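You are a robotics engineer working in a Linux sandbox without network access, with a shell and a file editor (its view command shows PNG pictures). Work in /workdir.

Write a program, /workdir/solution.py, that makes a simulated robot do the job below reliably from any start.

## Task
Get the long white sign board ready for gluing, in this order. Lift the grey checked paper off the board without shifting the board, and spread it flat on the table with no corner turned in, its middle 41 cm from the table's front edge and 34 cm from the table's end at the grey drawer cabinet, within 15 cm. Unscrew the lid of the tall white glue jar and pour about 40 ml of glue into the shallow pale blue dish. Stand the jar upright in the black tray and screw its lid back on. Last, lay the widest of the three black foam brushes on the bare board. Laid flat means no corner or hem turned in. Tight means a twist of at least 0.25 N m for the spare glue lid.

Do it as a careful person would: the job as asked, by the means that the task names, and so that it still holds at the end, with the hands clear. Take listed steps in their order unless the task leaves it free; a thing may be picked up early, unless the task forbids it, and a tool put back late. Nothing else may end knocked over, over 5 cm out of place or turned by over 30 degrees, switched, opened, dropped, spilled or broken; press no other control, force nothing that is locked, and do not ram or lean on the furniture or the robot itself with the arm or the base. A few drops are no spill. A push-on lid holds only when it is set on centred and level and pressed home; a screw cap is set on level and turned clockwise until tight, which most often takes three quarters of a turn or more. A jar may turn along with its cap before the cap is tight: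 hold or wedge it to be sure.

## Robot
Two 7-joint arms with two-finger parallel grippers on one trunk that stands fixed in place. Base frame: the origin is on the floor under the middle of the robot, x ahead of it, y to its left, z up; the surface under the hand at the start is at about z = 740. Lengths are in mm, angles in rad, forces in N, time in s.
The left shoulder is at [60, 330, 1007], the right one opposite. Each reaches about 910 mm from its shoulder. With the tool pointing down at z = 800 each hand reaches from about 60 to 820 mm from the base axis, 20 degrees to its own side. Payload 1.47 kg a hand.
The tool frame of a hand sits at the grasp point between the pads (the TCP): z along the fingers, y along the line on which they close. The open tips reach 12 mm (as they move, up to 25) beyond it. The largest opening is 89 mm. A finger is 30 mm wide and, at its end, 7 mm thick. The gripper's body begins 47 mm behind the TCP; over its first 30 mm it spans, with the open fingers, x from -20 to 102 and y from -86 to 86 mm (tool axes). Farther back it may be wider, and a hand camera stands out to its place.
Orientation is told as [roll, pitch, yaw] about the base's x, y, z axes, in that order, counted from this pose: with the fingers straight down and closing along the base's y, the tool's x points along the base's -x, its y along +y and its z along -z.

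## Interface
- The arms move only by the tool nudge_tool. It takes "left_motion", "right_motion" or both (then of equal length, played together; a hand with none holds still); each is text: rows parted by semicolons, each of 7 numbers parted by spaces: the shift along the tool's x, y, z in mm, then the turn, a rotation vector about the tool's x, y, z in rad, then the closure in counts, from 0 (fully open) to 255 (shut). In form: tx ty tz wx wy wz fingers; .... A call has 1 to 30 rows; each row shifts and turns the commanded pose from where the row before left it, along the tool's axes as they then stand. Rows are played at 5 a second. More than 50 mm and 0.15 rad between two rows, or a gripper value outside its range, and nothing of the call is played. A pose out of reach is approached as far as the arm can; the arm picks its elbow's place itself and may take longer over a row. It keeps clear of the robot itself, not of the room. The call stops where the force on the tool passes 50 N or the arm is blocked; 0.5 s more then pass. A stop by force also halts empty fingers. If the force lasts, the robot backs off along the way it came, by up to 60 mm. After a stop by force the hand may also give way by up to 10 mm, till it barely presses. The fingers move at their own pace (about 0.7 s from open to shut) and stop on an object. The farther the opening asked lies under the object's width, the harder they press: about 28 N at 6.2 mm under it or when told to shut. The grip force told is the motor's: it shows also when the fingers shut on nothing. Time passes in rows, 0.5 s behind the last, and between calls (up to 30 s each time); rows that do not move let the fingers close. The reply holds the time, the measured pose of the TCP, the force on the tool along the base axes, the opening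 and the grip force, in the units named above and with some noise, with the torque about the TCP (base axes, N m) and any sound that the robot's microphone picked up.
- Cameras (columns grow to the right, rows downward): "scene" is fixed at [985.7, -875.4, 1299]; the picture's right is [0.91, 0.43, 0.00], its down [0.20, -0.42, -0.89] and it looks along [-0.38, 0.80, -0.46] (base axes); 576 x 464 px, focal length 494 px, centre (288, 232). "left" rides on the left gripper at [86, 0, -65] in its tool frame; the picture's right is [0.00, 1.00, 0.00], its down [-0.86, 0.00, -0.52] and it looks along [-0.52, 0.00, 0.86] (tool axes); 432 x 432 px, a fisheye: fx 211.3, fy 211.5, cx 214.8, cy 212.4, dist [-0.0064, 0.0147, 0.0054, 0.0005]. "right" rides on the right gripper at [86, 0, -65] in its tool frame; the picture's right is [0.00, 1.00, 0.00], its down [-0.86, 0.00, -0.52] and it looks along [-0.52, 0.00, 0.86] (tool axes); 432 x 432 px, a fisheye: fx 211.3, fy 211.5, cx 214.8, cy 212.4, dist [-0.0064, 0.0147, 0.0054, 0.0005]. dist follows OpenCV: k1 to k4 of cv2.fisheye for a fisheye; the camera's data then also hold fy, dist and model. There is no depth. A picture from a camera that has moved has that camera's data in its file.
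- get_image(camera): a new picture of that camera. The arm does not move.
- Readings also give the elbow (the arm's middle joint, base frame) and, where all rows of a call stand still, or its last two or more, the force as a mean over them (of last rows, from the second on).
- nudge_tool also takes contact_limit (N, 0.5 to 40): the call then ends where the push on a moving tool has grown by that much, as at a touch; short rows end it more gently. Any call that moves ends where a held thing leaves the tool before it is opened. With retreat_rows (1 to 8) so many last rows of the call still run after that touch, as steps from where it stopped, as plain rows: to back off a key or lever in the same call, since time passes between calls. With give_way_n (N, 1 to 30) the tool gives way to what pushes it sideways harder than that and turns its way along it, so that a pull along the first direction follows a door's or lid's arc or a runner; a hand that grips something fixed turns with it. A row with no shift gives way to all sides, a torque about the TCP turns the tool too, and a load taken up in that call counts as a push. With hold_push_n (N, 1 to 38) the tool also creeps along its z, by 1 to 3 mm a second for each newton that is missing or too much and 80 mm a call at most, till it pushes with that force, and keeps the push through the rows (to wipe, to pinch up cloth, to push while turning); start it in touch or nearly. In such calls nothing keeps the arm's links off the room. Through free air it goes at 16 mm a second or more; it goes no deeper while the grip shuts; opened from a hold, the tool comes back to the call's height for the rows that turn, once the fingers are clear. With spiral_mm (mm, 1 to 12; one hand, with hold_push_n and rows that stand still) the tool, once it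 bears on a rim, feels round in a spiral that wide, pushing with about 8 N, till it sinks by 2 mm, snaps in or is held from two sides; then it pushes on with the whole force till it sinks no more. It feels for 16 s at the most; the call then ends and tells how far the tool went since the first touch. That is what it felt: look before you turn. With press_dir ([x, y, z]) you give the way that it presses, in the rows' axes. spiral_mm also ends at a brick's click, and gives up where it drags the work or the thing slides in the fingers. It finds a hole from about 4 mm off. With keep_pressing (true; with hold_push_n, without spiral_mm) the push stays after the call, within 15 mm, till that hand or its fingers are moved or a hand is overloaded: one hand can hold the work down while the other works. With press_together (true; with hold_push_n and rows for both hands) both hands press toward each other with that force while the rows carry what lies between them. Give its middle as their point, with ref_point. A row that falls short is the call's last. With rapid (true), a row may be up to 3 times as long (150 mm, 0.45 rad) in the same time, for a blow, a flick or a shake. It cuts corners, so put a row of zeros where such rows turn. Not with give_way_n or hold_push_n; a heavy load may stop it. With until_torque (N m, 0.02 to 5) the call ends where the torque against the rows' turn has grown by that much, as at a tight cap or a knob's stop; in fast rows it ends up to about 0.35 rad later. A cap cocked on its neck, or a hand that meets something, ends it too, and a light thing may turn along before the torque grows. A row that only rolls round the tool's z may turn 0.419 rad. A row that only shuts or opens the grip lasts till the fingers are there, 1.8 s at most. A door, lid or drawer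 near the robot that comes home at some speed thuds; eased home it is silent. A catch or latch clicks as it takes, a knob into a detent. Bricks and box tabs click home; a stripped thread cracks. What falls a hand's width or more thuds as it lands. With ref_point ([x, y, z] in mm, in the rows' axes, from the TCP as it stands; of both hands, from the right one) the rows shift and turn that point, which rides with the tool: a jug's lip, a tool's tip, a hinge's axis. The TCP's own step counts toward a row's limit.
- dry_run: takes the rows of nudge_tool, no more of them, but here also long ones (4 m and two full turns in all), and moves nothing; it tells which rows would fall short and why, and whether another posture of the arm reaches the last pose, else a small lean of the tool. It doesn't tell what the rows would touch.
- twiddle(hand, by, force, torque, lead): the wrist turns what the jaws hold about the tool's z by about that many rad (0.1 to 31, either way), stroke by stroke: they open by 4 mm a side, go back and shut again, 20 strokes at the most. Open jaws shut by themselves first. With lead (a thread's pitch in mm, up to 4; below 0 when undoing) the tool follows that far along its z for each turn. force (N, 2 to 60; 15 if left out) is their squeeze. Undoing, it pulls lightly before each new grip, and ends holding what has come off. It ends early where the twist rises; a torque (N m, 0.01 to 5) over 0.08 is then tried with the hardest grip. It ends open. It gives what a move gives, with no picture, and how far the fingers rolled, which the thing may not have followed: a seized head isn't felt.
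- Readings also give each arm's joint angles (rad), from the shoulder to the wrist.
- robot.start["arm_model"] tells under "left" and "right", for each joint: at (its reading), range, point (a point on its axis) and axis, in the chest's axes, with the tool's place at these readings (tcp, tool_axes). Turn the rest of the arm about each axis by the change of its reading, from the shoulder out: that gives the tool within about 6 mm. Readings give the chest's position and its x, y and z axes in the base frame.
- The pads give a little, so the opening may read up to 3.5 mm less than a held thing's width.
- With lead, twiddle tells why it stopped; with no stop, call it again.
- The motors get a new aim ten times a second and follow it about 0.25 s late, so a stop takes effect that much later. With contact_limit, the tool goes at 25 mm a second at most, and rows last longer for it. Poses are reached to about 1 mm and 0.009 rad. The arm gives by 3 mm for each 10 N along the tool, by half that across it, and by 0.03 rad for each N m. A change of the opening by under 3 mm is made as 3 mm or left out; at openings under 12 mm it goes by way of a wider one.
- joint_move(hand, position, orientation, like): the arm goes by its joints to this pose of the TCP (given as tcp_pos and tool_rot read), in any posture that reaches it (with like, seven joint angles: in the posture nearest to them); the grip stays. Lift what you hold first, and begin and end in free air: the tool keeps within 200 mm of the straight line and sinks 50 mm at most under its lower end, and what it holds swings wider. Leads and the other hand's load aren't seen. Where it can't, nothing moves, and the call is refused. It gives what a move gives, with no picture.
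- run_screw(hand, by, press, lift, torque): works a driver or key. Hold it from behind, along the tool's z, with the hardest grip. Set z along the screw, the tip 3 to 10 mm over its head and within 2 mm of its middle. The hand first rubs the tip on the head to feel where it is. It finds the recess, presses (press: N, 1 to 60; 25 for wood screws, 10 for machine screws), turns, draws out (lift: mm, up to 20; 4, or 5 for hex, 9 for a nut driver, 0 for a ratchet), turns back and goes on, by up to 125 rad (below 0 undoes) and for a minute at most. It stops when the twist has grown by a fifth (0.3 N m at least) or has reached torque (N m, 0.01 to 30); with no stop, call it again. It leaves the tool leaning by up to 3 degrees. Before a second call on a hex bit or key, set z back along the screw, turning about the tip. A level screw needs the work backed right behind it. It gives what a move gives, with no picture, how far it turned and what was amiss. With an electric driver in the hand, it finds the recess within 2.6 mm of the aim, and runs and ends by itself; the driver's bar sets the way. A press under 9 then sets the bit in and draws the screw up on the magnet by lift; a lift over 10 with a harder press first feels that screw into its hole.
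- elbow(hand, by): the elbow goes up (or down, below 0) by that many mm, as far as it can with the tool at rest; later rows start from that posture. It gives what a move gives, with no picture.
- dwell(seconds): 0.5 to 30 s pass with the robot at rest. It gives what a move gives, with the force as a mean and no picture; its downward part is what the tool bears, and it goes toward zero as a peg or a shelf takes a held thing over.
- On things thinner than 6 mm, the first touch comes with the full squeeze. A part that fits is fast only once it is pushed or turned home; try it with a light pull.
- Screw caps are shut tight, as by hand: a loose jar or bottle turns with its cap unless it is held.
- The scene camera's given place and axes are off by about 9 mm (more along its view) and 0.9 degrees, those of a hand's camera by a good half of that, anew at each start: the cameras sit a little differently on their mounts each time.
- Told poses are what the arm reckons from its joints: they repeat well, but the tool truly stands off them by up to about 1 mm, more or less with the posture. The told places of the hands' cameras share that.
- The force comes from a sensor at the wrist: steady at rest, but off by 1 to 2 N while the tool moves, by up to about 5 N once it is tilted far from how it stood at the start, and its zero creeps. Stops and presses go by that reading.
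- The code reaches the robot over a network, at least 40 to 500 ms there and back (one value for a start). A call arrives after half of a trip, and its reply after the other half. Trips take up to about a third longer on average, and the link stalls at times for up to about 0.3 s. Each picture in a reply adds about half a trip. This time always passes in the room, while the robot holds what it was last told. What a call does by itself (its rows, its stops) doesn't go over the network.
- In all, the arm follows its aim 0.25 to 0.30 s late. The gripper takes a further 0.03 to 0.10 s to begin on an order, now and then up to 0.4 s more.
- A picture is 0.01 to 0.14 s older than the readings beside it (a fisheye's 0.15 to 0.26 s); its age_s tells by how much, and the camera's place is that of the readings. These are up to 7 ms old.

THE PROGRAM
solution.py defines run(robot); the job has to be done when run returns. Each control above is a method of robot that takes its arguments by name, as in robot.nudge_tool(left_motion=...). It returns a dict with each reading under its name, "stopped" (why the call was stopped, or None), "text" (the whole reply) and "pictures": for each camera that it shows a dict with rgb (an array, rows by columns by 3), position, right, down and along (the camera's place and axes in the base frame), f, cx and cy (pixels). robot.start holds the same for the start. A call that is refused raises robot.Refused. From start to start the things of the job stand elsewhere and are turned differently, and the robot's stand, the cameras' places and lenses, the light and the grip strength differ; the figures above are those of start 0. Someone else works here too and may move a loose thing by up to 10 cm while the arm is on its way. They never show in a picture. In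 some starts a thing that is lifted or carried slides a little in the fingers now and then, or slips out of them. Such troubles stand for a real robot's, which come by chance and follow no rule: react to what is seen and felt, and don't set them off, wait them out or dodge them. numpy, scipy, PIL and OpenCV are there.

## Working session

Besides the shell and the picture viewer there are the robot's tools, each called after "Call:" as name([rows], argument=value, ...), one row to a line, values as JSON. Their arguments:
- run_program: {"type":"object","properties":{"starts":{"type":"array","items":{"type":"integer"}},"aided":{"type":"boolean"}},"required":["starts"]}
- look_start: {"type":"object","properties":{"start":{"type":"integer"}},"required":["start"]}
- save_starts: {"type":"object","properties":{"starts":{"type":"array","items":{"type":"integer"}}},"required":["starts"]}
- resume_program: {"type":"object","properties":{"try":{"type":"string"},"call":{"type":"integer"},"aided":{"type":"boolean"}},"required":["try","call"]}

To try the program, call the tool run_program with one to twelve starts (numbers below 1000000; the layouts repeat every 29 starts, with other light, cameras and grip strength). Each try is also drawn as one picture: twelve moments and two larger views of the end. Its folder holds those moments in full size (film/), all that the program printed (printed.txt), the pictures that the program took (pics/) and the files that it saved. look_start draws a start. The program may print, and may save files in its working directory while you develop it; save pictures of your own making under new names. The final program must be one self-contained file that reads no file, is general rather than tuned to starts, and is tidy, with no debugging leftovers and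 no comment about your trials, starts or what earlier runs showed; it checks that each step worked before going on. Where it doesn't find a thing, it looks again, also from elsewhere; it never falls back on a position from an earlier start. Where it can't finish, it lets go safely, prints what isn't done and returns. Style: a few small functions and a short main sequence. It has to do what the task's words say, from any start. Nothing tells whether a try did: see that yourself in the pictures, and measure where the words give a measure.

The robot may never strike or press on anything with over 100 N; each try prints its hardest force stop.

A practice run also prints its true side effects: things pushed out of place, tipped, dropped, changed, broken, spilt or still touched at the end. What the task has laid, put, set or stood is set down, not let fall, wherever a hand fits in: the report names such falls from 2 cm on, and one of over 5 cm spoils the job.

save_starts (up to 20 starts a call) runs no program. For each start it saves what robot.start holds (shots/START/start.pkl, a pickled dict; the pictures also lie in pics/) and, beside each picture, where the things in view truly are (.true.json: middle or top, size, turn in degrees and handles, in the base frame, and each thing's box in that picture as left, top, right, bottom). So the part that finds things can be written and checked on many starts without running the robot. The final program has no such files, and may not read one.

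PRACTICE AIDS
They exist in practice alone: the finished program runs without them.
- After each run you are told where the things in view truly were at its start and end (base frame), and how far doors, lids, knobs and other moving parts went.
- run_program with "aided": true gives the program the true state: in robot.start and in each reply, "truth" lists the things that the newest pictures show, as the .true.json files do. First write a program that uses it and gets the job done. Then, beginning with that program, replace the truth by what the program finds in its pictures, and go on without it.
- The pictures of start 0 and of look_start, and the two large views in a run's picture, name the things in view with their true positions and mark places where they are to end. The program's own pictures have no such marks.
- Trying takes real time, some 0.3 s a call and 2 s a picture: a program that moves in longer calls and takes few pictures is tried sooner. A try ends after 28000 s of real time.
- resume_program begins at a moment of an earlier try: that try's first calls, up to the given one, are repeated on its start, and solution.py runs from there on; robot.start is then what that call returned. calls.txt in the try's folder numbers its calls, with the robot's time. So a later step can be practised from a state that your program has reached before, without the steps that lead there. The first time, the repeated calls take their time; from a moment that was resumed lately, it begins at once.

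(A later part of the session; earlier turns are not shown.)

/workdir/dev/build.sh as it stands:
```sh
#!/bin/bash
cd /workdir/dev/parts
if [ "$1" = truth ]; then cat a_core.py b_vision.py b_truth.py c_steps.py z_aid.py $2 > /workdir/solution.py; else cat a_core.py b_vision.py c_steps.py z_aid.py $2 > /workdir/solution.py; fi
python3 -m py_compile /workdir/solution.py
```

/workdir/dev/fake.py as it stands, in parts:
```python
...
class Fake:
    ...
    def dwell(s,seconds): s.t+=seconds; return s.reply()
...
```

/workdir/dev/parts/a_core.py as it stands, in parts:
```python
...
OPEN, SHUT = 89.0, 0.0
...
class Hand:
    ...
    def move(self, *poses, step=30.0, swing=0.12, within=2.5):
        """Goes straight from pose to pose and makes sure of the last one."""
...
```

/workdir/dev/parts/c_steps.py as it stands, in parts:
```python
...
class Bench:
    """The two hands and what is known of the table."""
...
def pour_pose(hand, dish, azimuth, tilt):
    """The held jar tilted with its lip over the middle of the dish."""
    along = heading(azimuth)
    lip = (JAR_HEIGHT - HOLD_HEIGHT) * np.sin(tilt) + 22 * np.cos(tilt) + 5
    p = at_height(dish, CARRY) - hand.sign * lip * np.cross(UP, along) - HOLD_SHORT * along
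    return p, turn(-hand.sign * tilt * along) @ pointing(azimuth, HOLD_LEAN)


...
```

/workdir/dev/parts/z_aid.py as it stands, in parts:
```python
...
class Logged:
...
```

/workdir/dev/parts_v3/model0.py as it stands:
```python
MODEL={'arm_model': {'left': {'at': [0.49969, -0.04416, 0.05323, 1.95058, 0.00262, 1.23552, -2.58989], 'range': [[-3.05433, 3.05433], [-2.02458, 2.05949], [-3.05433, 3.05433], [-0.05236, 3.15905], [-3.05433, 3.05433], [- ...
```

Call:
run_program(starts=[45,40], aided=true)

```text
start 45: the program ran to its end; ended at 451 s after 223 calls; force stops 0; side effects: none; picture: runs/029_start45/film.png
truly, at the start (base frame, mm): long gingham paper middle [853.0, 40.0, 745.0], its own corners [[937.0, 175.0, 745.0], [787.0, 184.0, 745.0], [769.0, -95.0, 745.0], [919.0, -104.0, 745.0]], 100% lying open; left of the table top [635.0, 170.0, 740.0], turned -90.0 degrees; spare glue jar middle [289.0, -322.0, 788.0], turned -108.0 degrees; glue dish middle [480.0, -60.0, 757.0], turned -90.0 degrees; black drip tray top [286.0, -149.0, 743.0], turned 102.0 degrees; wide foam brush middle [465.0, -290.0, 746.0], turned -163.0 degrees; long sign board middle [852.0, -47.0, 742.0], turned 180.0 degrees; spare glue lid middle [289.0, -322.0, 832.0], turned -108.0 degrees; wide foam brush head middle [390.0, -313.0, 747.0]; black drip tray middle [287.0, -149.0, 748.0], turned 102.0 degrees; house-shaped wooden box middle [643.0, -439.0, 758.0], turned -130.0 degrees; red house plaque middle [639.0, -443.0, 749.0], turned -130.0 degrees; black candle holder middle [737.0, -430.0, 799.0], turned -90.0 degrees; masking tape roll middle [818.0, -412.0, 849.0], turned -55.0 degrees; round foam dauber head middle [802.0, -422.0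, 804.0]
truly, at the end (base frame, mm): long gingham paper middle [626.0, 181.0, 742.0], its own corners [[700.0, 320.0, 740.0], [550.0, 317.0, 741.0], [548.0, 47.0, 743.0], [698.0, 41.0, 740.0]], 100% lying open; left of the table top [635.0, 170.0, 740.0], turned -90.0 degrees; spare glue jar middle [292.0, -141.0, 792.0], turned -117.0 degrees; glue dish middle [480.0, -60.0, 757.0], turned -90.0 degrees; black drip tray top [286.0, -149.0, 743.0], turned 102.0 degrees; wide foam brush middle [863.0, -114.0, 753.0], turned -115.0 degrees; long sign board middle [853.0, -47.0, 743.0], turned -180.0 degrees
truly, parts that move: brayer roller turns from 0 (shut) to 360 (open) degrees: -0.3 at the start, -0.3 to -0.3 on the way, -0.3 at the end
_jar the lid slipped out of the fingers
 226.6 #115 glance right tray(+5.3 +7.8) 0.85
 232.9 #118 stood [-0.12  0.81  0.8 ] [ 1.17  0.64 -0.5   2.3   2.01  1.55 -2.78]
 251.6 #128 glance right lid(+1.5 -0.8) 0.86
 254.9 #131 glance right lid(+0.3 -2.5) 0.85
 258.0 #133 glance right lid(+2.0 -0.1) 0.86
 258.0 #133 calibrated [1.59 4.89 0.  ] lid(-0.8 +0.1)
 269.9 #139 hold plan left 0.87 -1.9 [ 1.29  0.11 -0.6   2.39  1.79  1.26 -2.47] [0. 0. 0.]
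 273.0 #141 glance right jar(-2.2 -0.6) 0.7
 276.0 #143 glance right jar(-0.2 -2.6) 0.74
 276.0 #143 calibrated [-1.07  5.15  0.  ] jar(+0.4 -0.0)
 291.8 #149 jar held 55.1 [ 1.13  0.63 -0.45  2.29  1.99  1.52 -2.79]
   call 150 joint_move MOVED spare glue lid [ 301. -601. 1034.] -> [ 291. -143.  957.] tilt 0 in hand [ 1.  0. 16.] -> [ 2.  0. 13.]
 295.7 #151 glance right jar(-0.9 +0.4) 0.73
   call 152 nudge_tool MOVED spare glue lid [ 291. -143.  957.] -> [ 292. -143.  871.] tilt 0 in hand [ 2.  0. 13.] -> [2. 0. 8.]
 301.2 #156 lid set [-0.31 -0.73  0.2 ] 49.3
      true spare glue lid [292.0, -143.0, 847.0] -129.0 0 [840.0, 855.0]
      true spare glue jar [292.0, -141.0, 792.0] -116.0 0 [744.0, 840.0]
   call 157 nudge_tool MOVED spare glue lid [ 292. -143.  847.] -> [ 293. -141.  839.] tilt 0 in hand [2. 0. 8.] -> [ 1. -0. 16.]
 310.6 #162 screw 0.8 855.0 49.7 
 317.0 #164 screw 1.6 854.5 50.4 
 323.0 #166 screw 2.4 854.5 50.8 
 329.0 #168 screw 3.2 854.8 50.8 
 335.0 #170 screw 4.0 854.6 50.0 
 341.0 #172 screw 4.8 854.4 50.0 
 347.0 #174 screw 5.61 854.8 50.4 
   call 176 nudge_tool STOP stopped in row 8 (right hand): the torque grew by the amount asked; the commanded pose is now the measured one
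      twist [-0.01  0.05  0.05]
      twist [-0.03  0.02  0.44]
 356.1 #178 screw 6.29 854.8 50.8 stopped in row 8 (ri
      true spare glue lid [292.0, -141.0, 836.0] -129.0 0 [828.0, 843.0]
      true spare glue jar [292.0, -141.0, 792.0] -117.0 0 [744.0, 840.0]
 374.5 #187 glance left board(-2.3 +22.9) 0.77
 382.7 #191 glance right brush(-4.6 -1.5) 0.98
 388.7 #195 glance right brush(-9.3 -2.6) 0.98
 406.1 #202 brush plan right [ 437.76 -298.24  771.13] [ 0.46  0.14 -0.88] [ 845.21 -137.37  774.74] [ 0.43  0.33 -0.84]
 409.1 #204 brush down 10.1 [-0.51  0.27  1.66]
 417.4 #209 glance right board(-178.7 -122.3) 0.7
 424.5 #212 glance right brush(-1.8 -6.8) 0.97
 424.5 #212 TROUBLE move_brush no arm has a clear way there
 435.9 #217 glance right board(+9.1 -6.1) 0.64
 442.2 #220 glance right brush(-0.9 -4.9) 0.97

start 40: the program ran to its end; ended at 379 s after 186 calls; force stops 0; side effects: none; picture: runs/029_start40/film.png
truly, at the start (base frame, mm): long gingham paper middle [779.0, -177.0, 745.0], its own corners [[659.0, -73.0, 745.0], [626.0, -219.0, 745.0], [899.0, -281.0, 745.0], [932.0, -135.0, 745.0]], 100% lying open; left of the table top [635.0, 170.0, 740.0], turned -90.0 degrees; spare glue jar middle [440.0, -385.0, 788.0], turned -48.0 degrees; glue dish middle [480.0, -60.0, 757.0], turned -90.0 degrees; black drip tray top [289.0, -6.0, 743.0], turned -131.0 degrees; wide foam brush middle [464.0, -270.0, 746.0], turned -150.0 degrees; long sign board middle [865.0, -192.0, 742.0], turned -99.0 degrees; spare glue lid middle [440.0, -385.0, 832.0], turned -48.0 degrees; wide foam brush head middle [395.0, -309.0, 747.0]; black drip tray middle [288.0, -5.0, 748.0], turned -131.0 degrees; house-shaped wooden box middle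 [643.0, -439.0, 758.0], turned -130.0 degrees; red house plaque middle [639.0, -443.0, 749.0], turned -130.0 degrees
truly, at the end (base frame, mm): long gingham paper middle [630.0, 177.0, 745.0], its own corners [[702.0, 314.0, 740.0], [552.0, 306.0, 740.0], [550.0, 49.0, 740.0], [699.0, 39.0, 741.0]], 97% lying open; left of the table top [635.0, 170.0, 740.0], turned -90.0 degrees; spare glue jar middle [285.0, -3.0, 792.0], turned -60.0 degrees; glue dish middle [480.0, -60.0, 757.0], turned -90.0 degrees; black drip tray top [289.0, -6.0, 743.0], turned -131.0 degrees; wide foam brush middle [776.0, -177.0, 751.0], turned 170.0 degrees; long sign board middle [866.0, -192.0, 742.0], turned -99.0 degrees
.33] [0. 0. 0.]
  94.5 #38 glance right jar(+0.6 -8.5) 0.82
  97.3 #40 glance right jar(+8.3 -3.8) 0.79
  97.3 #40 calibrated [5.57 6.69 0.  ] jar(+0.6 +0.2)
 114.3 #48 jar held 54.5 [ 1.33  1.09 -0.42  1.37  2.83  0.77 -2.58]
 116.5 #50 glance right jar(-0.3 +0.4) 0.84
 127.1 #57 pull 50.8 [ 0.61 -0.5  -3.55] 850.3
 131.6 #58 pull 50.8 [ 0.35 -1.25 -3.72] 850.6
 136.0 #59 pull 50.0 [ 0.43 -0.62 -3.9 ] 851.0
 140.6 #60 pull 49.5 [ 0.64 -0.33 -3.93] 851.2
 145.1 #61 pull 50.5 [ 0.73 -1.04 -3.7 ] 851.5
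 149.5 #62 pull 50.8 [ 0.83 -0.52 -3.82] 851.4
 153.9 #63 pull 50.5 [ 0.78 -0.57 -3.93] 852.0
 158.3 #64 pull 50.0 [ 0.01  0.13 -0.16] 853.9
 173.1 #71 glance right dish(-0.5 -1.8) 0.66
 178.2 #74 puddle 45 0.0 
 180.6 #77 puddle 48 0.0 
 183.0 #80 puddle 51 0.0 
 185.5 #83 puddle 54 0.0 
 187.9 #86 puddle 57 0.0 
 190.3 #89 puddle 60 1.54 (8.1, 51.8, 0.7)
 194.5 #92 puddle 60 3.98 (15.0, 51.8, 0.74)
 196.9 #95 puddle 63 6.72 (19.9, 51.7, 0.67)
 201.1 #98 puddle 63 11.04 (26.3, 51.8, 0.68)
 208.3 #101 puddle 70.62 30.95 (40.7, 51.9, 0.7)
 213.3 #104 puddle 45 29.31 (40.3, 51.9, 0.73)
 229.6 #111 glance right tray(-3.1 +1.9) 0.98
 235.7 #114 stood [-0.11  0.63 -0.3 ] [ 1.19  0.46 -0.68  2.82  2.19  1.65 -3.01]
 248.2 #121 glance right jar(+0.2 -0.9) 0.69
 253.9 #127 lid set [-0.01  0.17  0.  ] 50.0
      true spare glue lid [285.0, -3.0, 839.0] -52.0 0 [831.0, 846.0]
      true spare glue jar [285.0, -3.0, 792.0] -60.0 0 [744.0, 840.0]
 262.0 #132 screw 0.8 855.3 50.0 
 267.8 #134 screw 1.59 855.1 50.5 
 273.6 #136 screw 2.39 855.1 50.8 
 279.4 #138 screw 3.2 854.9 50.5 
 285.1 #140 screw 3.99 854.7 49.5 
 291.3 #142 screw 4.79 854.7 50.5 
 297.3 #144 screw 5.59 854.9 50.8 
   call 146 nudge_tool STOP stopped in row 8 (right hand): the torque grew by the amount asked; the commanded pose is now the measured one
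      twist [-0.02  0.07  0.1 ]
      twist [-0.03  0.05  0.47]
 306.0 #148 screw 6.28 855.0 50.5 stopped in row 8 (ri
      true spare glue lid [285.0, -3.0, 836.0] -51.0 0 [828.0, 843.0]
      true spare glue jar [285.0, -3.0, 792.0] -61.0 0 [744.0, 840.0]
 327.6 #159 glance right board(+1.5 -0.7) 0.88
 335.1 #162 glance right brush(-5.2 -3.5) 0.98
 341.8 #166 glance right brush(-4.7 -2.5) 0.98
 357.8 #173 brush plan right [ 447.97 -279.03  770.32] [ 0.26  0.15 -0.96] [ 758.1  -173.9   775.32] [ 0.29 -0.05 -0.96]
 360.9 #175 brush down 10.0 [ 0.2   0.3  -0.82]
 367.8 #180 glance right board(+1.7 -1.0) 0.79
 372.2 #183 glance right brush(-3.7 +1.4) 0.98
```

```bash
cd /workdir; cut -c1-210 runs/029_start45/printed.txt | head -75; echo ------; cut -c1-210 runs/029_start40/printed.txt | head -12
```

```text
  18.4 #12 survey [0.96 0.81 0.82 0.7  1.02 0.94] corner@(217 511) paper(+1.3 -2.0) tray(+1.1 -0.4) dish(-0.6 -3.9) jar(-2.8 -2.8) brush(-2.0 -5.7)
  33.4 #16 glance left paper(-0.7 -5.3) 0.82
  37.7 #19 glance left paper(+1.5 -10.2) 0.81
   call 23 nudge_tool MOVED long gingham paper [849.  39. 748.] -> [849.  38. 803.] tilt None in hand [27. -5. 46.] -> [12. -2. 81.]
  50.3 #24 paper lifted left 1.4 [ 0.48 -0.02 -0.88]
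   call 25 nudge_tool MOVED long gingham paper [850.  37. 809.] -> [623. 174. 745.] tilt None in hand [11. -2. 82.] -> [23. -3. 54.]
  71.1 #34 glance left paper(-2.7 -10.1) 0.85
  71.1 #34 hold plan left 0.51 -1.7 [ 1.51  0.43 -0.47  1.97  2.29  0.92 -2.42] [0. 0. 0.]
  77.3 #37 glance right jar(-4.2 -3.6) 0.86
  81.2 #39 glance right jar(+1.6 -4.7) 0.88
  81.2 #39 calibrated [-1.16  5.52  0.  ] jar(-0.4 +0.6)
  98.1 #47 jar held 55.4 [ 1.36  0.81 -0.35  1.9   2.48  1.17 -2.65]
 101.1 #49 glance right jar(+0.2 +0.6) 0.86
 111.8 #55 pull 50.0 [ 0.02 -0.98 -4.19] 850.0
 116.3 #56 pull 50.0 [-0.13 -0.7  -3.93] 850.0
 120.9 #57 pull 50.4 [-0.18 -0.38 -3.77] 850.5
 125.4 #58 pull 50.8 [ 0.39 -0.96 -4.03] 850.9
 130.0 #59 pull 50.4 [ 0.27 -0.91 -3.71] 851.0
 134.5 #60 pull 49.7 [ 0.27 -0.89 -3.68] 851.4
 139.1 #61 pull 50.4 [ 0.37 -0.6  -3.81] 851.0
 143.8 #62 pull 50.8 [-0.17  0.12 -0.11] 853.4
 160.9 #69 glance right dish(-4.2 +8.1) 0.88
 166.3 #72 puddle 45 0.0 
 169.1 #75 puddle 48 0.0 
 172.0 #78 puddle 51 0.0 
 174.8 #81 puddle 54 0.0 
 177.6 #84 puddle 57 0.0 
 180.3 #87 puddle 60 0.0 
 183.2 #90 puddle 63 0.0 
 186.0 #93 puddle 66 0.0 
 188.8 #96 puddle 69 0.0 
 191.6 #99 puddle 72 9.69 (24.8, 55.3, 0.52)
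 196.1 #102 puddle 72 16.99 (33.0, 55.5, 0.47)
 203.2 #105 puddle 77.58 34.52 (41.4, 55.2, 0.44)
 209.0 #108 puddle 45 40.12 (42.0, 55.5, 0.46)
   call 111 joint_move STOP stopped (right hand): the held thing left the tool; the commanded pose is now the measured one
   call 111 heard thud
   call 111 joint_move MOVED spare glue lid [ 547. -203.  955.] -> [ 300. -600.  747.] tilt 0 in hand [ 2. -1. 15.] -> [ -1.  -0. 303.]
 217.5 #111 TROUBLE stand_jar the lid slipped out of the fingers
 226.6 #115 glance right tray(+5.3 +7.8) 0.85
 232.9 #118 stood [-0.12  0.81  0.8 ] [ 1.17  0.64 -0.5   2.3   2.01  1.55 -2.78]
 251.6 #128 glance right lid(+1.5 -0.8) 0.86
 254.9 #131 glance right lid(+0.3 -2.5) 0.85
 258.0 #133 glance right lid(+2.0 -0.1) 0.86
 258.0 #133 calibrated [1.59 4.89 0.  ] lid(-0.8 +0.1)
 269.9 #139 hold plan left 0.87 -1.9 [ 1.29  0.11 -0.6   2.39  1.79  1.26 -2.47] [0. 0. 0.]
 273.0 #141 glance right jar(-2.2 -0.6) 0.7
 276.0 #143 glance right jar(-0.2 -2.6) 0.74
 276.0 #143 calibrated [-1.07  5.15  0.  ] jar(+0.4 -0.0)
 291.8 #149 jar held 55.1 [ 1.13  0.63 -0.45  2.29  1.99  1.52 -2.79]
   call 150 joint_move MOVED spare glue lid [ 301. -601. 1034.] -> [ 291. -143.  957.] tilt 0 in hand [ 1.  0. 16.] -> [ 2.  0. 13.]
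 295.7 #151 glance right jar(-0.9 +0.4) 0.73
   call 152 nudge_tool MOVED spare glue lid [ 291. -143.  957.] -> [ 292. -143.  871.] tilt 0 in hand [ 2.  0. 13.] -> [2. 0. 8.]
 301.2 #156 lid set [-0.31 -0.73  0.2 ] 49.3
      true spare glue lid [292.0, -143.0, 847.0] -129.0 0 [840.0, 855.0]
      true spare glue jar [292.0, -141.0, 792.0] -116.0 0 [744.0, 840.0]
   call 157 nudge_tool MOVED spare glue lid [ 292. -143.  847.] -> [ 293. -141.  839.] tilt 0 in hand [2. 0. 8.] -> [ 1. -0. 16.]
 310.6 #162 screw 0.8 855.0 49.7 
 317.0 #164 screw 1.6 854.5 50.4 
 323.0 #166 screw 2.4 854.5 50.8 
 329.0 #168 screw 3.2 854.8 50.8 
 335.0 #170 screw 4.0 854.6 50.0 
 341.0 #172 screw 4.8 854.4 50.0 
 347.0 #174 screw 5.61 854.8 50.4 
   call 176 nudge_tool STOP stopped in row 8 (right hand): the torque grew by the amount asked; the commanded pose is now the measured one
      twist [-0.01  0.05  0.05]
      twist [-0.03  0.02  0.44]
 356.1 #178 screw 6.29 854.8 50.8 stopped in row 8 (ri
      true spare glue lid [292.0, -141.0, 836.0] -129.0 0 [828.0, 843.0]
      true spare glue jar [292.0, -141.0, 792.0] -117.0 0 [744.0, 840.0]
 374.5 #187 glance left board(-2.3 +22.9) 0.77
 382.7 #191 glance right brush(-4.6 -1.5) 0.98
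 388.7 #195 glance right brush(-9.3 -2.6) 0.98
 406.1 #202 brush plan right [ 437.76 -298.24  771.13] [ 0.46  0.14 -0.88] [ 845.21 -137.37  774.74] [ 0.43  0.33 -0.84]
 409.1 #204 brush down 10.1 [-0.51  0.27  1.66]
------
  14.8 #12 survey [0.95 0.88 0.86 0.64 1.14 0.93] corner@(217 523) paper(+7.7 -7.1) tray(-2.6 +3.4) dish(+0.8 +1.5) jar(+6.8 -5.8) brush(+0.6 -9.4)
  29.4 #15 glance right paper(+7.1 -7.5) 0.87
  34.5 #18 glance right paper(+10.6 +3.8) 0.83
   call 22 nudge_tool MOVED long gingham paper [ 787. -181.  751.] -> [ 790. -180.  817.] tilt None in hand [41. -2. 30.] -> [38.  4. 60.]
  46.6 #23 paper lifted right 1.5 [ 0.04  0.19 -0.98]
  73.8 #35 glance left paper(-0.7 -3.5) 0.84
  73.8 #35 hold plan left 0.33 -1.3 [ 1.38  0.8  -0.47  1.39  2.56  0.56 -2.33] [0. 0. 0.]
  94.5 #38 glance right jar(+0.6 -8.5) 0.82
  97.3 #40 glance right jar(+8.3 -3.8) 0.79
  97.3 #40 calibrated [5.57 6.69 0.  ] jar(+0.6 +0.2)
 114.3 #48 jar held 54.5 [ 1.33  1.09 -0.42  1.37  2.83  0.77 -2.58]
 116.5 #50 glance right jar(-0.3 +0.4) 0.84
```

View /workdir/runs/029_start45/film.png

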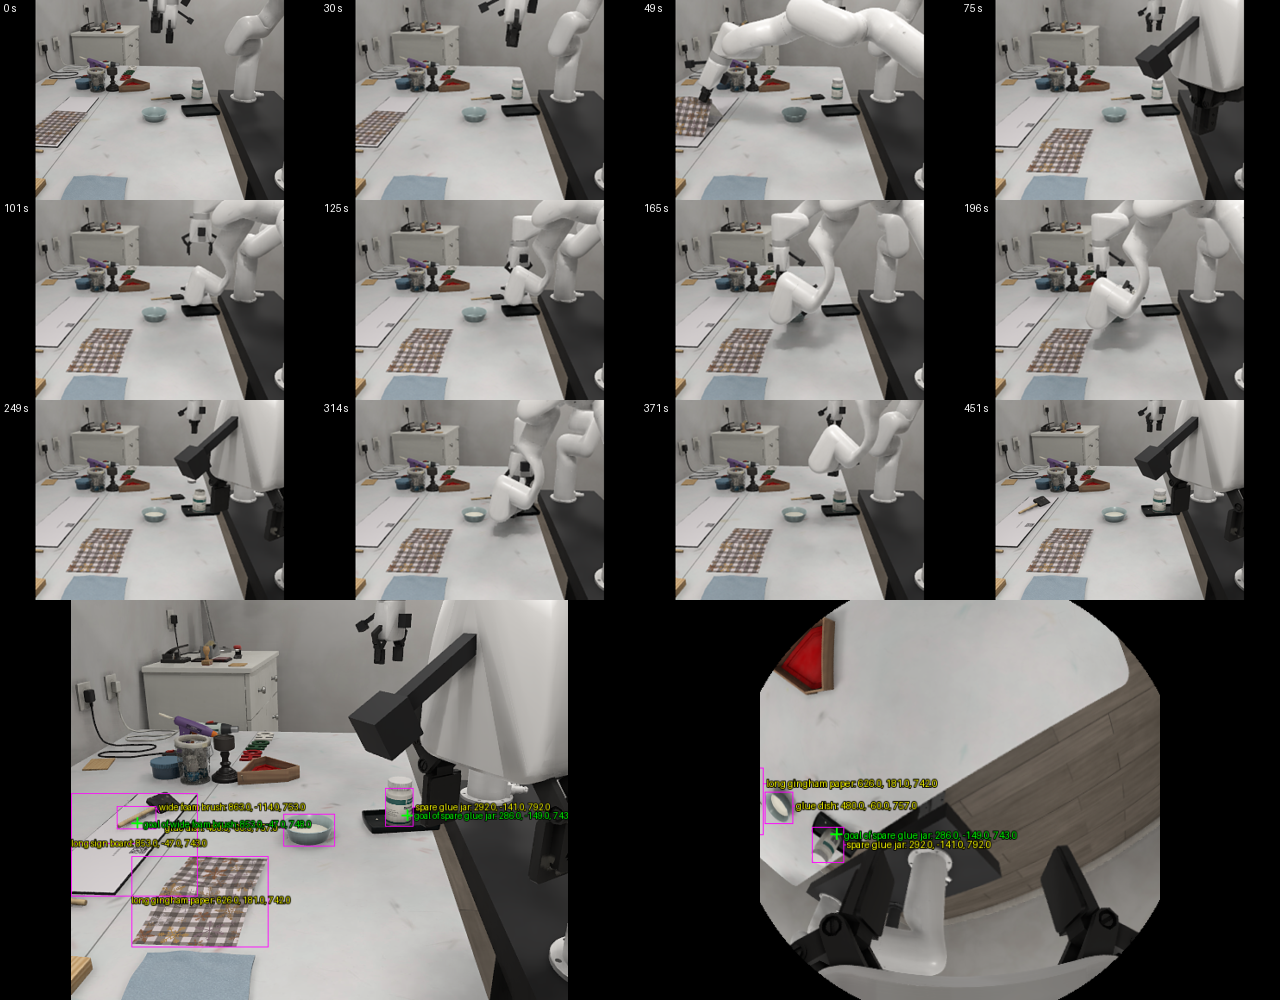

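```bash
cd /workdir; ls runs/029_start45/pics/*.png | sed 's/.*\///' | tr '\n' ' '; echo; ls runs/029_start40/pics/*.png | sed 's/.*\///' | tr '\n' ' '; cat dev/mont.py; cat dev/parts/x_pour.py; head -c 300 dev/parts/model0.py
```

```text
000_left.png 000_right.png 000_scene.png 002_right.png 005_left.png 007_right.png 010_right.png 012_left.png 015_left.png 020_left.png 024_left.png 044_left.png 048_right.png 051_right.png 064_right.png 090_right.png 094_right.png 097_right.png 100_right.png 104_right.png 107_right.png 110_right.png 113_right.png 117_right.png 120_right.png 123_right.png 127_right.png 130_right.png 134_right.png 142_right.png 157_right.png 160_right.png 162_right.png 171_right.png 173_right.png 183_right.png 186_left.png 187_right.png 214_left.png 223_left.png 227_right.png 231_right.png 247_right.png 250_right.png 255_right.png 259_right.png 
000_left.png 000_right.png 000_scene.png 002_right.png 005_left.png 007_right.png 009_right.png 012_left.png 014_left.png 018_right.png 022_right.png 045_left.png 049_right.png 051_right.png 064_right.png 092_right.png 095_right.png 098_right.png 102_right.png 105_right.png 108_right.png 111_right.png 115_right.png 118_right.png 121_right.png 125_right.png 128_right.png 136_right.png 148_right.png 152_left.png 153_right.png 179_left.png 190_right.png 194_right.png 198_right.png 213_right.png 217_right.png import sys,cv2,numpy as np
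def mont(files,out,cols,scale=1.0,labels=None):
    ims=[]
    for i,f in enumerate(files):
        im=cv2.imread(f) if isinstance(f,str) else f.copy()
        if scale!=1: im=cv2.resize(im,None,fx=scale,fy=scale,interpolation=cv2.INTER_CUBIC if scale>1 else cv2.INTER_AREA)
        if labels is not None: cv2.putText(im,str(labels[i]),(4,18),cv2.FONT_HERSHEY_SIMPLEX,0.6,(0,0,255),2)
        ims.append(im)
    h=max(i.shape[0] for i in ims); w=max(i.shape[1] for i in ims)
    rows=(len(ims)+cols-1)//cols
    M=np.zeros((rows*h,cols*w,3),np.uint8)
    for k,im in enumerate(ims):
        M[k//cols*h:k//cols*h+im.shape[0],k%cols*w:k%cols*w+im.shape[1]]=im
    cv2.imwrite(out,M)
if __name__=='__main__':
    out,cols,scale=sys.argv[1],int(sys.argv[2]),float(sys.argv[3])
    fs=sys.argv[4:]
    mont(fs,out,cols,scale,[f.replace('/pics','').replace('.png','')[-22:] for f in fs])

def run(robot):
    robot = Logged(robot); robot.start = {**robot.start, **MODEL, **robot.dwell(seconds=0.5)}
    b = Bench(robot); holder, turner = b.hands; holder.opening = turner.opening = SHUT
    dish = np.array([480., -60, 740]); azimuth = azimuth_of(holder.rot[:, 2])
    for degrees in STEPS:
        holder.move(pour_pose(holder, dish, azimuth, np.radians(degrees)), swing=0.06)
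        robot.dwell(seconds=2); turner.look()
    holder.move(pour_pose(holder, dish, azimuth, 0.9), swing=0.1); robot.dwell(seconds=3); turner.look()
    side = dish + [0, 150, 0]
    holder.move(pour_pose(holder, side, azimuth, 0.9), step=15)
    holder.move(pour_pose(holder, side, azimuth, 2.0), swing=0.06); robot.dwell(seconds=8)
    holder.move(pour_pose(holder, side, azimuth, 0.9), swing=0.1)

MODEL={'arm_model': {'left': {'at': [0.49969, -0.04416, 0.05323, 1.95058, 0.00262, 1.23552, -2.58989], 'range': [[-3.05433, 3.05433], [-2.02458, 2.05949], [-3.05433, 3.05433], [-0.05236, 3.15905], [-3.05433, 3.05433], [-1.65806, 3.10669], [-3.05433, 3.05433]], 'point': [[60.0, 330.0, 0.0], [60.0, 3
```

```bash
cd /workdir; A=runs/029_start45/pics; B=runs/029_start40/pics; python3 dev/mont.py v/a.png 4 0.85 $A/186_left.png $A/187_right.png $B/152_left.png $B/153_right.png $A/127_right.png $A/134_right.png $B/121_right.png $B/128_right.png $A/223_left.png $A/247_right.png $A/255_right.png $B/190_right.png
```

```text
(no output)
```

View /workdir/v/a.png

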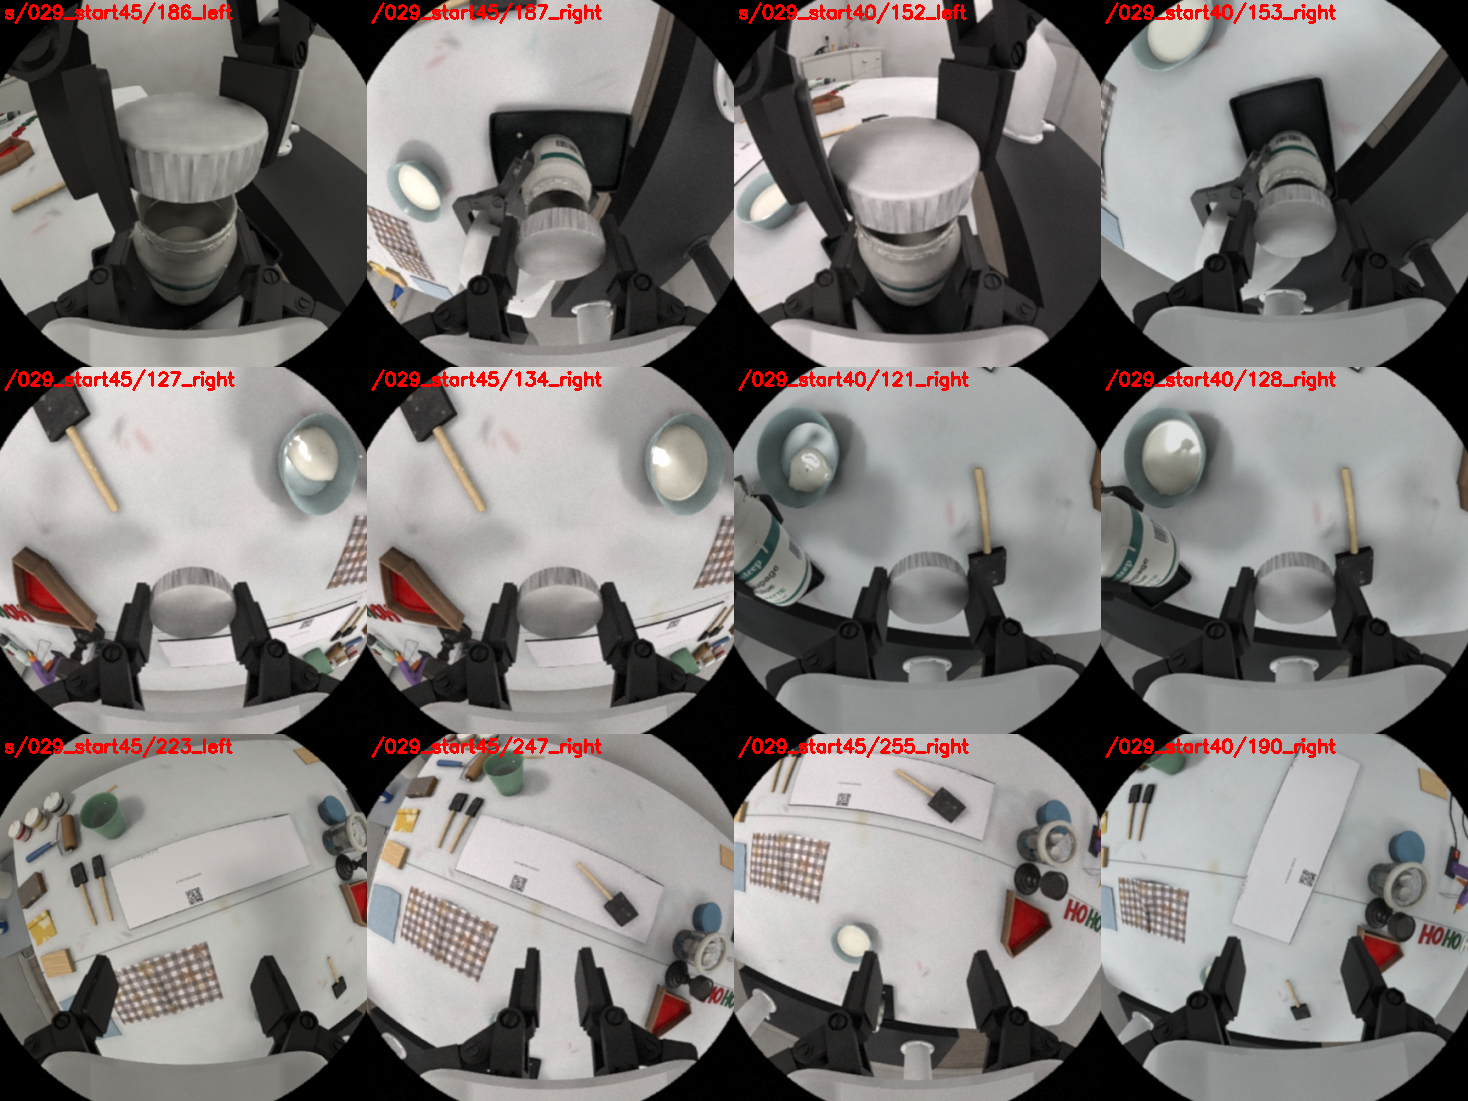

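```bash
cd /workdir; ls runs | tr '\n' ' '; echo; for r in $(ls runs | head -30); do if grep -qi "weigh\|mean" runs/$r/printed.txt 2>/dev/null; then echo == $r; grep -i "weigh\|mean" runs/$r/printed.txt | head -12 | cut -c1-160; fi; done; cat dev/parts/x2.py; sed -n '68,73p;103,108p;119,129p' runs/029_start40/calls.txt | tr '\n' ';'
```

```text
003_start3 004_start0 005_start20 006_start0 007_start0 008_start0 009_start0 010_start0 011_start0 012_start0 013_start0 014_start0 015_start0 015_start2 015_start4 015_start8 016_start10 016_start16 016_start3 017_start0 018_start0 018_start21 019_start0 020_start0 021_start0 022_start101 022_start102 022_start103 023_start40 023_start45 023_start49 023_start60 024_start0 025_start60 026_start2 027_start118 027_start147 027_start2 027_start31 027_start60 027_start89 028_start118 028_start147 028_start2 028_start31 028_start60 028_start89 029_start40 029_start45 
== 004_start0
== dwell {'pictures': []} ['stopped', 'text', 'time_s', 'left_tcp_pos', 'left_tool_rot', 'left_ft_force', 'left_mean force', 'left_moment', 'left_width', 'left_
left_mean force: [0.24, 0.36, 0.16]
right_mean force: [-0.14, -0.19, 0.07]
== nudge {'pictures': []} ['stopped', 'text', 'time_s', 'left_tcp_pos', 'left_tool_rot', 'left_ft_force', 'left_mean force', 'left_moment', 'left_width', 'left_
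left_mean force: [0.21, -0.18, 0.3]
right_mean force: [0.26, -0.19, 0.04]
== 006_start0
left_mean force: [0.71, 0.51, 0.25]
right_mean force: [-0.07, 0.05, 5.12]
== 022_start102
   weigh 224.8 [-0.35  0.38 -1.4 ] [ 0.09 -0.06  0.12]
   weigh 227.5 [-0.36  0.38 -1.4 ] [ 0.07 -0.06  0.11]
   weigh 282.9 [-0.24  0.41 -1.06] [ 0.1  -0.05  0.12]
   weigh 285.6 [-0.27  0.53 -1.07] [ 0.08 -0.04  0.1 ]

MODEL={'arm_model': {'left': {'at': [0.49969, -0.04416, 0.05323, 1.95058, 0.00262, 1.23552, -2.58989], 'range': [[-3.05433, 3.05433], [-2.02458, 2.05949], [-3.05433, 3.05433], [-0.05236, 3.15905], [-3.05433, 3.05433], [-1.65806, 3.10669], [-3.05433, 3.05433]], 'point': [[60.0, 330.0, 0.0], [60.0, 330.0, 0.0], [48.6, 336.2, 292.7], [93.3, 308.7, 295.0], [390.3, 125.6, 255.4], [390.3, 125.6, 255.4], [455.0, 85.7, 158.4]], 'axis': [[0.0, 0.0, -1.0], [0.4791, 0.8778, 0.0], [0.0387, -0.0211, -0.999], [0.525, 0.8511, 0.0023], [-0.804, 0.4951, 0.3293], [0.5243, 0.8516, -0.0001], [0.0003, 0.0, 1.0]], 'slides': [False, False, False, False, False, False, False], 'tcp': [454.9, 85.7, 8.6], 'tool_axes': [[-1.0, 0.0002, 0.0003], [0.0002, 1.0, 0.0], [-0.0003, 0.0, -1.0]]}, 'right': {'at': [-1.19101, -0.48154, 0.76986, 2.05076, 0.32934, 1.45578, 2.62044], 'range': [[-3.05433, 3.05433], [-2.02458, 2.05949], [-3.05433, 3.05433], [-0.05236, 3.15905], [-3.05433, 3.05433], [-1.65806, 3.10669], [-3.05433, 3.05433]], 'point': [[60.0, -330.0, 0.0], [60.0, -330.0, 0.0], [9.7, -204.0, 259.7], [56.0, -221.4, 277.1], [371.0, -373.0, 310.8], [371.0, -373.0, 310.8], [436.9, -410.9, 213.8]], 'axis': [[0.0, 0.0, 1.0], [0.9287, 0.3707, 0.0], [-0.1717, 0.4301, 0.8863], [0.4381, 0.8391, -0.3224], [0.8619, -0.494, -0.1143], [0.4971, 0.8677, -0.0012], [-0.0002, -0.0013, -1.0]], 'slides': [False, False, False, False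, False, False, False], 'tcp': [436.9, -411.1, 64.0], 'tool_axes': [[-1.0, -0.0009, 0.0002], [-0.0009, 1.0, -0.0013], [-0.0002, -0.0013, -1.0]]}}, 'chest position': [0.2, 0.1, 1007.0]}

def show(b, hand, tag):
    r = b.robot.get_image(camera="scene")
    for t in r["truth"]:
        if "paper" in t["name"]: print(tag, {k: v for k, v in t.items() if k not in ("box", "name", "size", "handles")})

def run(robot):
    robot = Logged(robot); robot.start = {**robot.start, **MODEL, **robot.dwell(seconds=0.5)}
    b = Bench(robot); hand = b.hands[0]; hand.opening = SHUT; lay = hand.pose
    down = (hand.rot.T @ -UP).tolist()
    show(b, hand, "pinched"); print(hand.p, hand.force)
    for o in (SHUT, 14, 24, 34, 44, 54, 64, 76, 88):
        hand.fingers(o, o, o, hold_push_n=5, press_dir=down); print(o, hand.width, hand.p, hand.force)
    show(b, hand, "open")
    hand.move(above(lay, 60), step=10); b.look(hand); show(b, hand, "lifted")
    for start, force in ((30, 8), (30, 12)):
        hand.opening = start
        hand.move(above(lay, 10)); hand.touch(above(lay, -15))
        press(hand, np.linspace(start, OPEN, 12), force); print(hand.p, hand.force)
        hand.move(above(lay, 60), step=10); b.look(hand); show(b, hand, "pass %s %s" % (start, force))
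68 169.4 s nudge_tool;69 171.7 s joint_move;70 173.1 s nudge_tool;71 173.2 s get_image;72 176.8 s nudge_tool;73 178.2 s dwell;103 213.3 s dwell;104 213.4 s get_image;105 215.8 s nudge_tool;106 217.4 s nudge_tool;107 220.3 s joint_move;108 223.8 s nudge_tool;119 241.8 s nudge_tool;120 248.2 s joint_move;121 248.3 s get_image;122 249.8 s nudge_tool;123 250.7 s nudge_tool;124 251.5 s nudge_tool;125 251.6 s get_image;126 251.8 s get_image;127 253.9 s nudge_tool;128 255.3 s nudge_tool;129 256.2 s nudge_tool;
```

```bash
cd /workdir; cat > dev/parts/x_dump.py <<'E'

def run(robot):
    robot = Logged(robot); robot.start = {**robot.start, **MODEL, **robot.dwell(seconds=0.5)}
    b = Bench(robot); holder, turner = b.hands; holder.opening = turner.opening = SHUT
    dish = np.array([480., -60, 740]); azimuth = holder.azimuth; home = holder.pose
    def weigh():
        for _ in range(3):
            r = robot.dwell(seconds=2); print("weigh", r["time_s"], r["left_mean force"], r["left_moment"])
    weigh()
    side = dish + [0, 140, 0]
    holder.move(pour_pose(holder, side, azimuth, 0.7), step=15, swing=0.06)
    holder.move(pour_pose(holder, side, azimuth, 2.0), swing=0.04); robot.dwell(seconds=12)
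    holder.move(pour_pose(holder, side, azimuth, 0.7), swing=0.1); holder.move(home, step=15)
    weigh()
E
bash dev/build.sh dev "model0.py x_dump.py"
```

```text
(no output)
```

Call:
resume_program(try="029_start40", call=71, aided=true)

```text
start 40: the program ran to its end; ended at 219 s after 13 calls; force stops 0; side effects: spilled 129 ml or g; spare glue jar is still touched; spare glue jar/cap is still touched; something was spilt; picture: runs/030_start40/film.png
truly, at the start (base frame, mm): long gingham paper middle [779.0, -177.0, 745.0], its own corners [[659.0, -73.0, 745.0], [626.0, -219.0, 745.0], [899.0, -281.0, 745.0], [932.0, -135.0, 745.0]], 100% lying open; left of the table top [635.0, 170.0, 740.0], turned -90.0 degrees; spare glue jar middle [440.0, -385.0, 788.0], turned -48.0 degrees; glue dish middle [480.0, -60.0, 757.0], turned -90.0 degrees; black drip tray top [289.0, -6.0, 743.0], turned -131.0 degrees; wide foam brush middle [464.0, -270.0, 746.0], turned -150.0 degrees; long sign board middle [865.0, -192.0, 742.0], turned -99.0 degrees; spare glue lid middle [440.0, -385.0, 832.0], turned -48.0 degrees; wide foam brush head middle [395.0, -309.0, 747.0]; black drip tray middle [288.0, -5.0, 748.0], turned -131.0 degrees; house-shaped wooden box middle [643.0, -439.0, 758.0], turned -130.0 degrees; red house plaque middle [639.0, -443.0, 749.0], turned -130.0 degrees
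truly, at the end (base frame, mm): long gingham paper middle [629.0, 177.0, 745.0], its own corners [[702.0, 314.0, 741.0], [552.0, 306.0, 740.0], [550.0, 49.0, 740.0], [699.0, 39.0, 742.0]], 97% lying open; left of the table top [635.0, 170.0, 740.0], turned -90.0 degrees; spare glue jar middle [455.0, -65.0, 840.0], turned -48.0 degrees; glue dish middle [480.0, -60.0, 757.0], turned -90.0 degrees; black drip tray top [289.0, -6.0, 743.0], turned -131.0 degrees; wide foam brush middle [464.0, -270.0, 746.0], turned -150.0 degrees; long sign board middle [865.0, -192.0, 742.0], turned -99.0 degrees; spare glue lid middle [431.0, -207.0, 850.0], turned 17.0 degrees; wide foam brush head middle [395.0, -309.0, 747.0]; black drip tray middle [288.0, -5.0, 748.0], turned -131.0 degrees; house-shaped wooden box middle [643.0, -439.0, 758.0], turned -130.0 degrees; red house plaque middle [639.0, -443.0, 749.0], turned -130.0 degrees; black candle holder middle [737.0, -430.0, 799.0], turned -90.0 degrees; round foam dauber head middle [802.0, -422.0, 804.0]; short foam dauber head middle [817.0, -392.0, 793.0]; masking tape roll middle [818.0, -412.0, 849.0], turned -55.0 degrees
weigh 177.0 [0.26, 0.06, -1.45] [0.01, -0.03, 0.01]
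weigh 179.6 [0.24, 0.05, -1.43] [0.01, -0.03, -0.01]
weigh 182.2 [0.19, 0.04, -1.43] [0.01, -0.03, 0.02]
weigh 214.0 [0.2, 0.19, -0.17] [-0.01, -0.03, 0.01]
weigh 216.6 [0.19, 0.19, -0.19] [-0.01, -0.04, 0.01]
weigh 219.2 [0.21, 0.19, -0.19] [-0.02, -0.03, 0.0]
```

Call:
resume_program(try="029_start40", call=105, aided=true)

```text
start 40: the program ran to its end; ended at 262 s after 13 calls; force stops 0; side effects: spilled 95 ml or g; spare glue jar is still touched; spare glue jar/cap is still touched; something was spilt; picture: runs/031_start40/film.png
truly, at the start (base frame, mm): long gingham paper middle [779.0, -177.0, 745.0], its own corners [[659.0, -73.0, 745.0], [626.0, -219.0, 745.0], [899.0, -281.0, 745.0], [932.0, -135.0, 745.0]], 100% lying open; left of the table top [635.0, 170.0, 740.0], turned -90.0 degrees; spare glue jar middle [440.0, -385.0, 788.0], turned -48.0 degrees; glue dish middle [480.0, -60.0, 757.0], turned -90.0 degrees; black drip tray top [289.0, -6.0, 743.0], turned -131.0 degrees; wide foam brush middle [464.0, -270.0, 746.0], turned -150.0 degrees; long sign board middle [865.0, -192.0, 742.0], turned -99.0 degrees; spare glue lid middle [440.0, -385.0, 832.0], turned -48.0 degrees; wide foam brush head middle [395.0, -309.0, 747.0]; black drip tray middle [288.0, -5.0, 748.0], turned -131.0 degrees; house-shaped wooden box middle [643.0, -439.0, 758.0], turned -130.0 degrees; red house plaque middle [639.0, -443.0, 749.0], turned -130.0 degrees
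truly, at the end (base frame, mm): long gingham paper middle [629.0, 177.0, 745.0], its own corners [[702.0, 314.0, 741.0], [552.0, 306.0, 740.0], [550.0, 49.0, 740.0], [699.0, 39.0, 741.0]], 97% lying open; left of the table top [635.0, 170.0, 740.0], turned -90.0 degrees; spare glue jar middle [452.0, -68.0, 841.0], turned -49.0 degrees; glue dish middle [480.0, -60.0, 757.0], turned -90.0 degrees; black drip tray top [289.0, -6.0, 743.0], turned -131.0 degrees; wide foam brush middle [464.0, -270.0, 746.0], turned -150.0 degrees; long sign board middle [865.0, -192.0, 742.0], turned -99.0 degrees; spare glue lid middle [431.0, -207.0, 850.0], turned 17.0 degrees; wide foam brush head middle [395.0, -309.0, 747.0]; black drip tray middle [288.0, -5.0, 748.0], turned -131.0 degrees; house-shaped wooden box middle [643.0, -439.0, 758.0], turned -130.0 degrees; red house plaque middle [639.0, -443.0, 749.0], turned -130.0 degrees; black candle holder middle [737.0, -430.0, 799.0], turned -90.0 degrees; round foam dauber head middle [802.0, -422.0, 804.0]; short foam dauber head middle [817.0, -392.0, 793.0]; masking tape roll middle [818.0, -412.0, 849.0], turned -55.0 degrees
weigh 219.5 [0.06, 0.16, -1.21] [0.0, -0.04, 0.04]
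weigh 222.1 [0.06, 0.19, -1.2] [-0.01, -0.04, 0.03]
weigh 224.7 [0.03, 0.21, -1.19] [-0.02, -0.04, 0.01]
weigh 257.0 [0.22, 0.07, -0.16] [-0.05, -0.03, 0.0]
weigh 259.6 [0.2, 0.09, -0.17] [-0.02, -0.02, 0.0]
weigh 262.2 [0.18, 0.08, -0.16] [0.0, -0.03, 0.02]
```

Call:
resume_program(try="029_start45", call=69, aided=true)

```text
start 45: the program ran to its end; ended at 209 s after 13 calls; force stops 0; side effects: spilled 109 ml or g; spare glue jar is still touched; spare glue jar/cap is still touched; something was spilt; picture: runs/032_start45/film.png
truly, at the start (base frame, mm): long gingham paper middle [853.0, 40.0, 745.0], its own corners [[937.0, 175.0, 745.0], [787.0, 184.0, 745.0], [769.0, -95.0, 745.0], [919.0, -104.0, 745.0]], 100% lying open; left of the table top [635.0, 170.0, 740.0], turned -90.0 degrees; spare glue jar middle [289.0, -322.0, 788.0], turned -108.0 degrees; glue dish middle [480.0, -60.0, 757.0], turned -90.0 degrees; black drip tray top [286.0, -149.0, 743.0], turned 102.0 degrees; wide foam brush middle [465.0, -290.0, 746.0], turned -163.0 degrees; long sign board middle [852.0, -47.0, 742.0], turned 180.0 degrees; spare glue lid middle [289.0, -322.0, 832.0], turned -108.0 degrees; wide foam brush head middle [390.0, -313.0, 747.0]; black drip tray middle [287.0, -149.0, 748.0], turned 102.0 degrees; house-shaped wooden box middle [643.0, -439.0, 758.0], turned -130.0 degrees; red house plaque middle [639.0, -443.0, 749.0], turned -130.0 degrees; black candle holder middle [737.0, -430.0, 799.0], turned -90.0 degrees; masking tape roll middle [818.0, -412.0, 849.0], turned -55.0 degrees; round foam dauber head middle [802.0, -422.0, 804.0]
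truly, at the end (base frame, mm): long gingham paper middle [626.0, 181.0, 742.0], its own corners [[700.0, 320.0, 740.0], [550.0, 316.0, 740.0], [548.0, 47.0, 740.0], [698.0, 41.0, 741.0]], 100% lying open; left of the table top [635.0, 170.0, 740.0], turned -90.0 degrees; spare glue jar middle [451.0, -60.0, 842.0], turned -104.0 degrees; glue dish middle [480.0, -60.0, 757.0], turned -90.0 degrees; black drip tray top [286.0, -149.0, 743.0], turned 102.0 degrees; wide foam brush middle [465.0, -290.0, 746.0], turned -163.0 degrees; long sign board middle [852.0, -47.0, 742.0], turned 180.0 degrees; spare glue lid middle [547.0, -203.0, 850.0], turned 144.0 degrees; black drip tray middle [287.0, -149.0, 748.0], turned 102.0 degrees; wide foam brush head middle [390.0, -313.0, 747.0]; house-shaped wooden box middle [643.0, -439.0, 758.0], turned -130.0 degrees; red house plaque middle [639.0, -443.0, 749.0], turned -130.0 degrees; black candle holder middle [737.0, -430.0, 799.0], turned -90.0 degrees; short foam dauber head middle [817.0, -392.0, 793.0]; round foam dauber head middle [802.0, -422.0, 804.0]; masking tape roll middle [818.0, -412.0, 849.0], turned -55.0 degrees
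truly, parts that move: brayer roller turns from 0 (shut) to 360 (open) degrees: -0.3 at the start, -0.3 to -0.3 on the way, -0.3 at the end
weigh 165.2 [-0.67, -0.27, -0.89] [0.11, -0.04, 0.14]
weigh 167.8 [-0.64, -0.28, -0.9] [0.14, -0.05, 0.11]
weigh 170.6 [-0.63, -0.27, -0.85] [0.16, -0.05, 0.13]
weigh 203.5 [-0.46, -0.26, 0.26] [0.13, -0.04, 0.07]
weigh 206.2 [-0.42, -0.29, 0.34] [0.12, -0.04, 0.07]
weigh 208.9 [-0.43, -0.3, 0.35] [0.12, -0.04, 0.09]
```

Call:
resume_program(try="029_start45", call=109, aided=true)

```text
start 45: the program ran to its end; ended at 259 s after 13 calls; force stops 0; side effects: spilled 69 ml or g; spare glue jar is still touched; spare glue jar/cap is still touched; something was spilt; picture: runs/033_start45/film.png
truly, at the start (base frame, mm): long gingham paper middle [853.0, 40.0, 745.0], its own corners [[937.0, 175.0, 745.0], [787.0, 184.0, 745.0], [769.0, -95.0, 745.0], [919.0, -104.0, 745.0]], 100% lying open; left of the table top [635.0, 170.0, 740.0], turned -90.0 degrees; spare glue jar middle [289.0, -322.0, 788.0], turned -108.0 degrees; glue dish middle [480.0, -60.0, 757.0], turned -90.0 degrees; black drip tray top [286.0, -149.0, 743.0], turned 102.0 degrees; wide foam brush middle [465.0, -290.0, 746.0], turned -163.0 degrees; long sign board middle [852.0, -47.0, 742.0], turned 180.0 degrees; spare glue lid middle [289.0, -322.0, 832.0], turned -108.0 degrees; wide foam brush head middle [390.0, -313.0, 747.0]; black drip tray middle [287.0, -149.0, 748.0], turned 102.0 degrees; house-shaped wooden box middle [643.0, -439.0, 758.0], turned -130.0 degrees; red house plaque middle [639.0, -443.0, 749.0], turned -130.0 degrees; black candle holder middle [737.0, -430.0, 799.0], turned -90.0 degrees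; masking tape roll middle [818.0, -412.0, 849.0], turned -55.0 degrees; round foam dauber head middle [802.0, -422.0, 804.0]
truly, at the end (base frame, mm): long gingham paper middle [626.0, 181.0, 742.0], its own corners [[700.0, 320.0, 740.0], [550.0, 316.0, 740.0], [548.0, 47.0, 740.0], [698.0, 41.0, 741.0]], 100% lying open; left of the table top [635.0, 170.0, 740.0], turned -90.0 degrees; spare glue jar middle [449.0, -50.0, 841.0], turned -109.0 degrees; glue dish middle [480.0, -60.0, 757.0], turned -90.0 degrees; black drip tray top [286.0, -149.0, 743.0], turned 102.0 degrees; wide foam brush middle [465.0, -290.0, 746.0], turned -163.0 degrees; long sign board middle [852.0, -47.0, 742.0], turned 180.0 degrees; spare glue lid middle [547.0, -203.0, 851.0], turned 146.0 degrees; black drip tray middle [287.0, -149.0, 748.0], turned 102.0 degrees; wide foam brush head middle [390.0, -313.0, 747.0]; house-shaped wooden box middle [643.0, -439.0, 758.0], turned -130.0 degrees; red house plaque middle [639.0, -443.0, 749.0], turned -130.0 degrees; black candle holder middle [737.0, -430.0, 799.0], turned -90.0 degrees; short foam dauber head middle [817.0, -392.0, 793.0]; round foam dauber head middle [802.0, -422.0, 804.0]; masking tape roll middle [818.0, -412.0, 849.0], turned -55.0 degrees
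weigh 215.6 [-0.61, -0.33, -0.24] [0.15, -0.04, 0.07]
weigh 218.3 [-0.63, -0.35, -0.23] [0.15, -0.05, 0.13]
weigh 221.1 [-0.66, -0.32, -0.21] [0.15, -0.05, 0.11]
weigh 253.5 [-0.77, -0.17, 0.55] [0.13, -0.06, 0.15]
weigh 256.2 [-0.78, -0.15, 0.51] [0.14, -0.05, 0.12]
weigh 258.9 [-0.8, -0.17, 0.52] [0.15, -0.05, 0.11]
```

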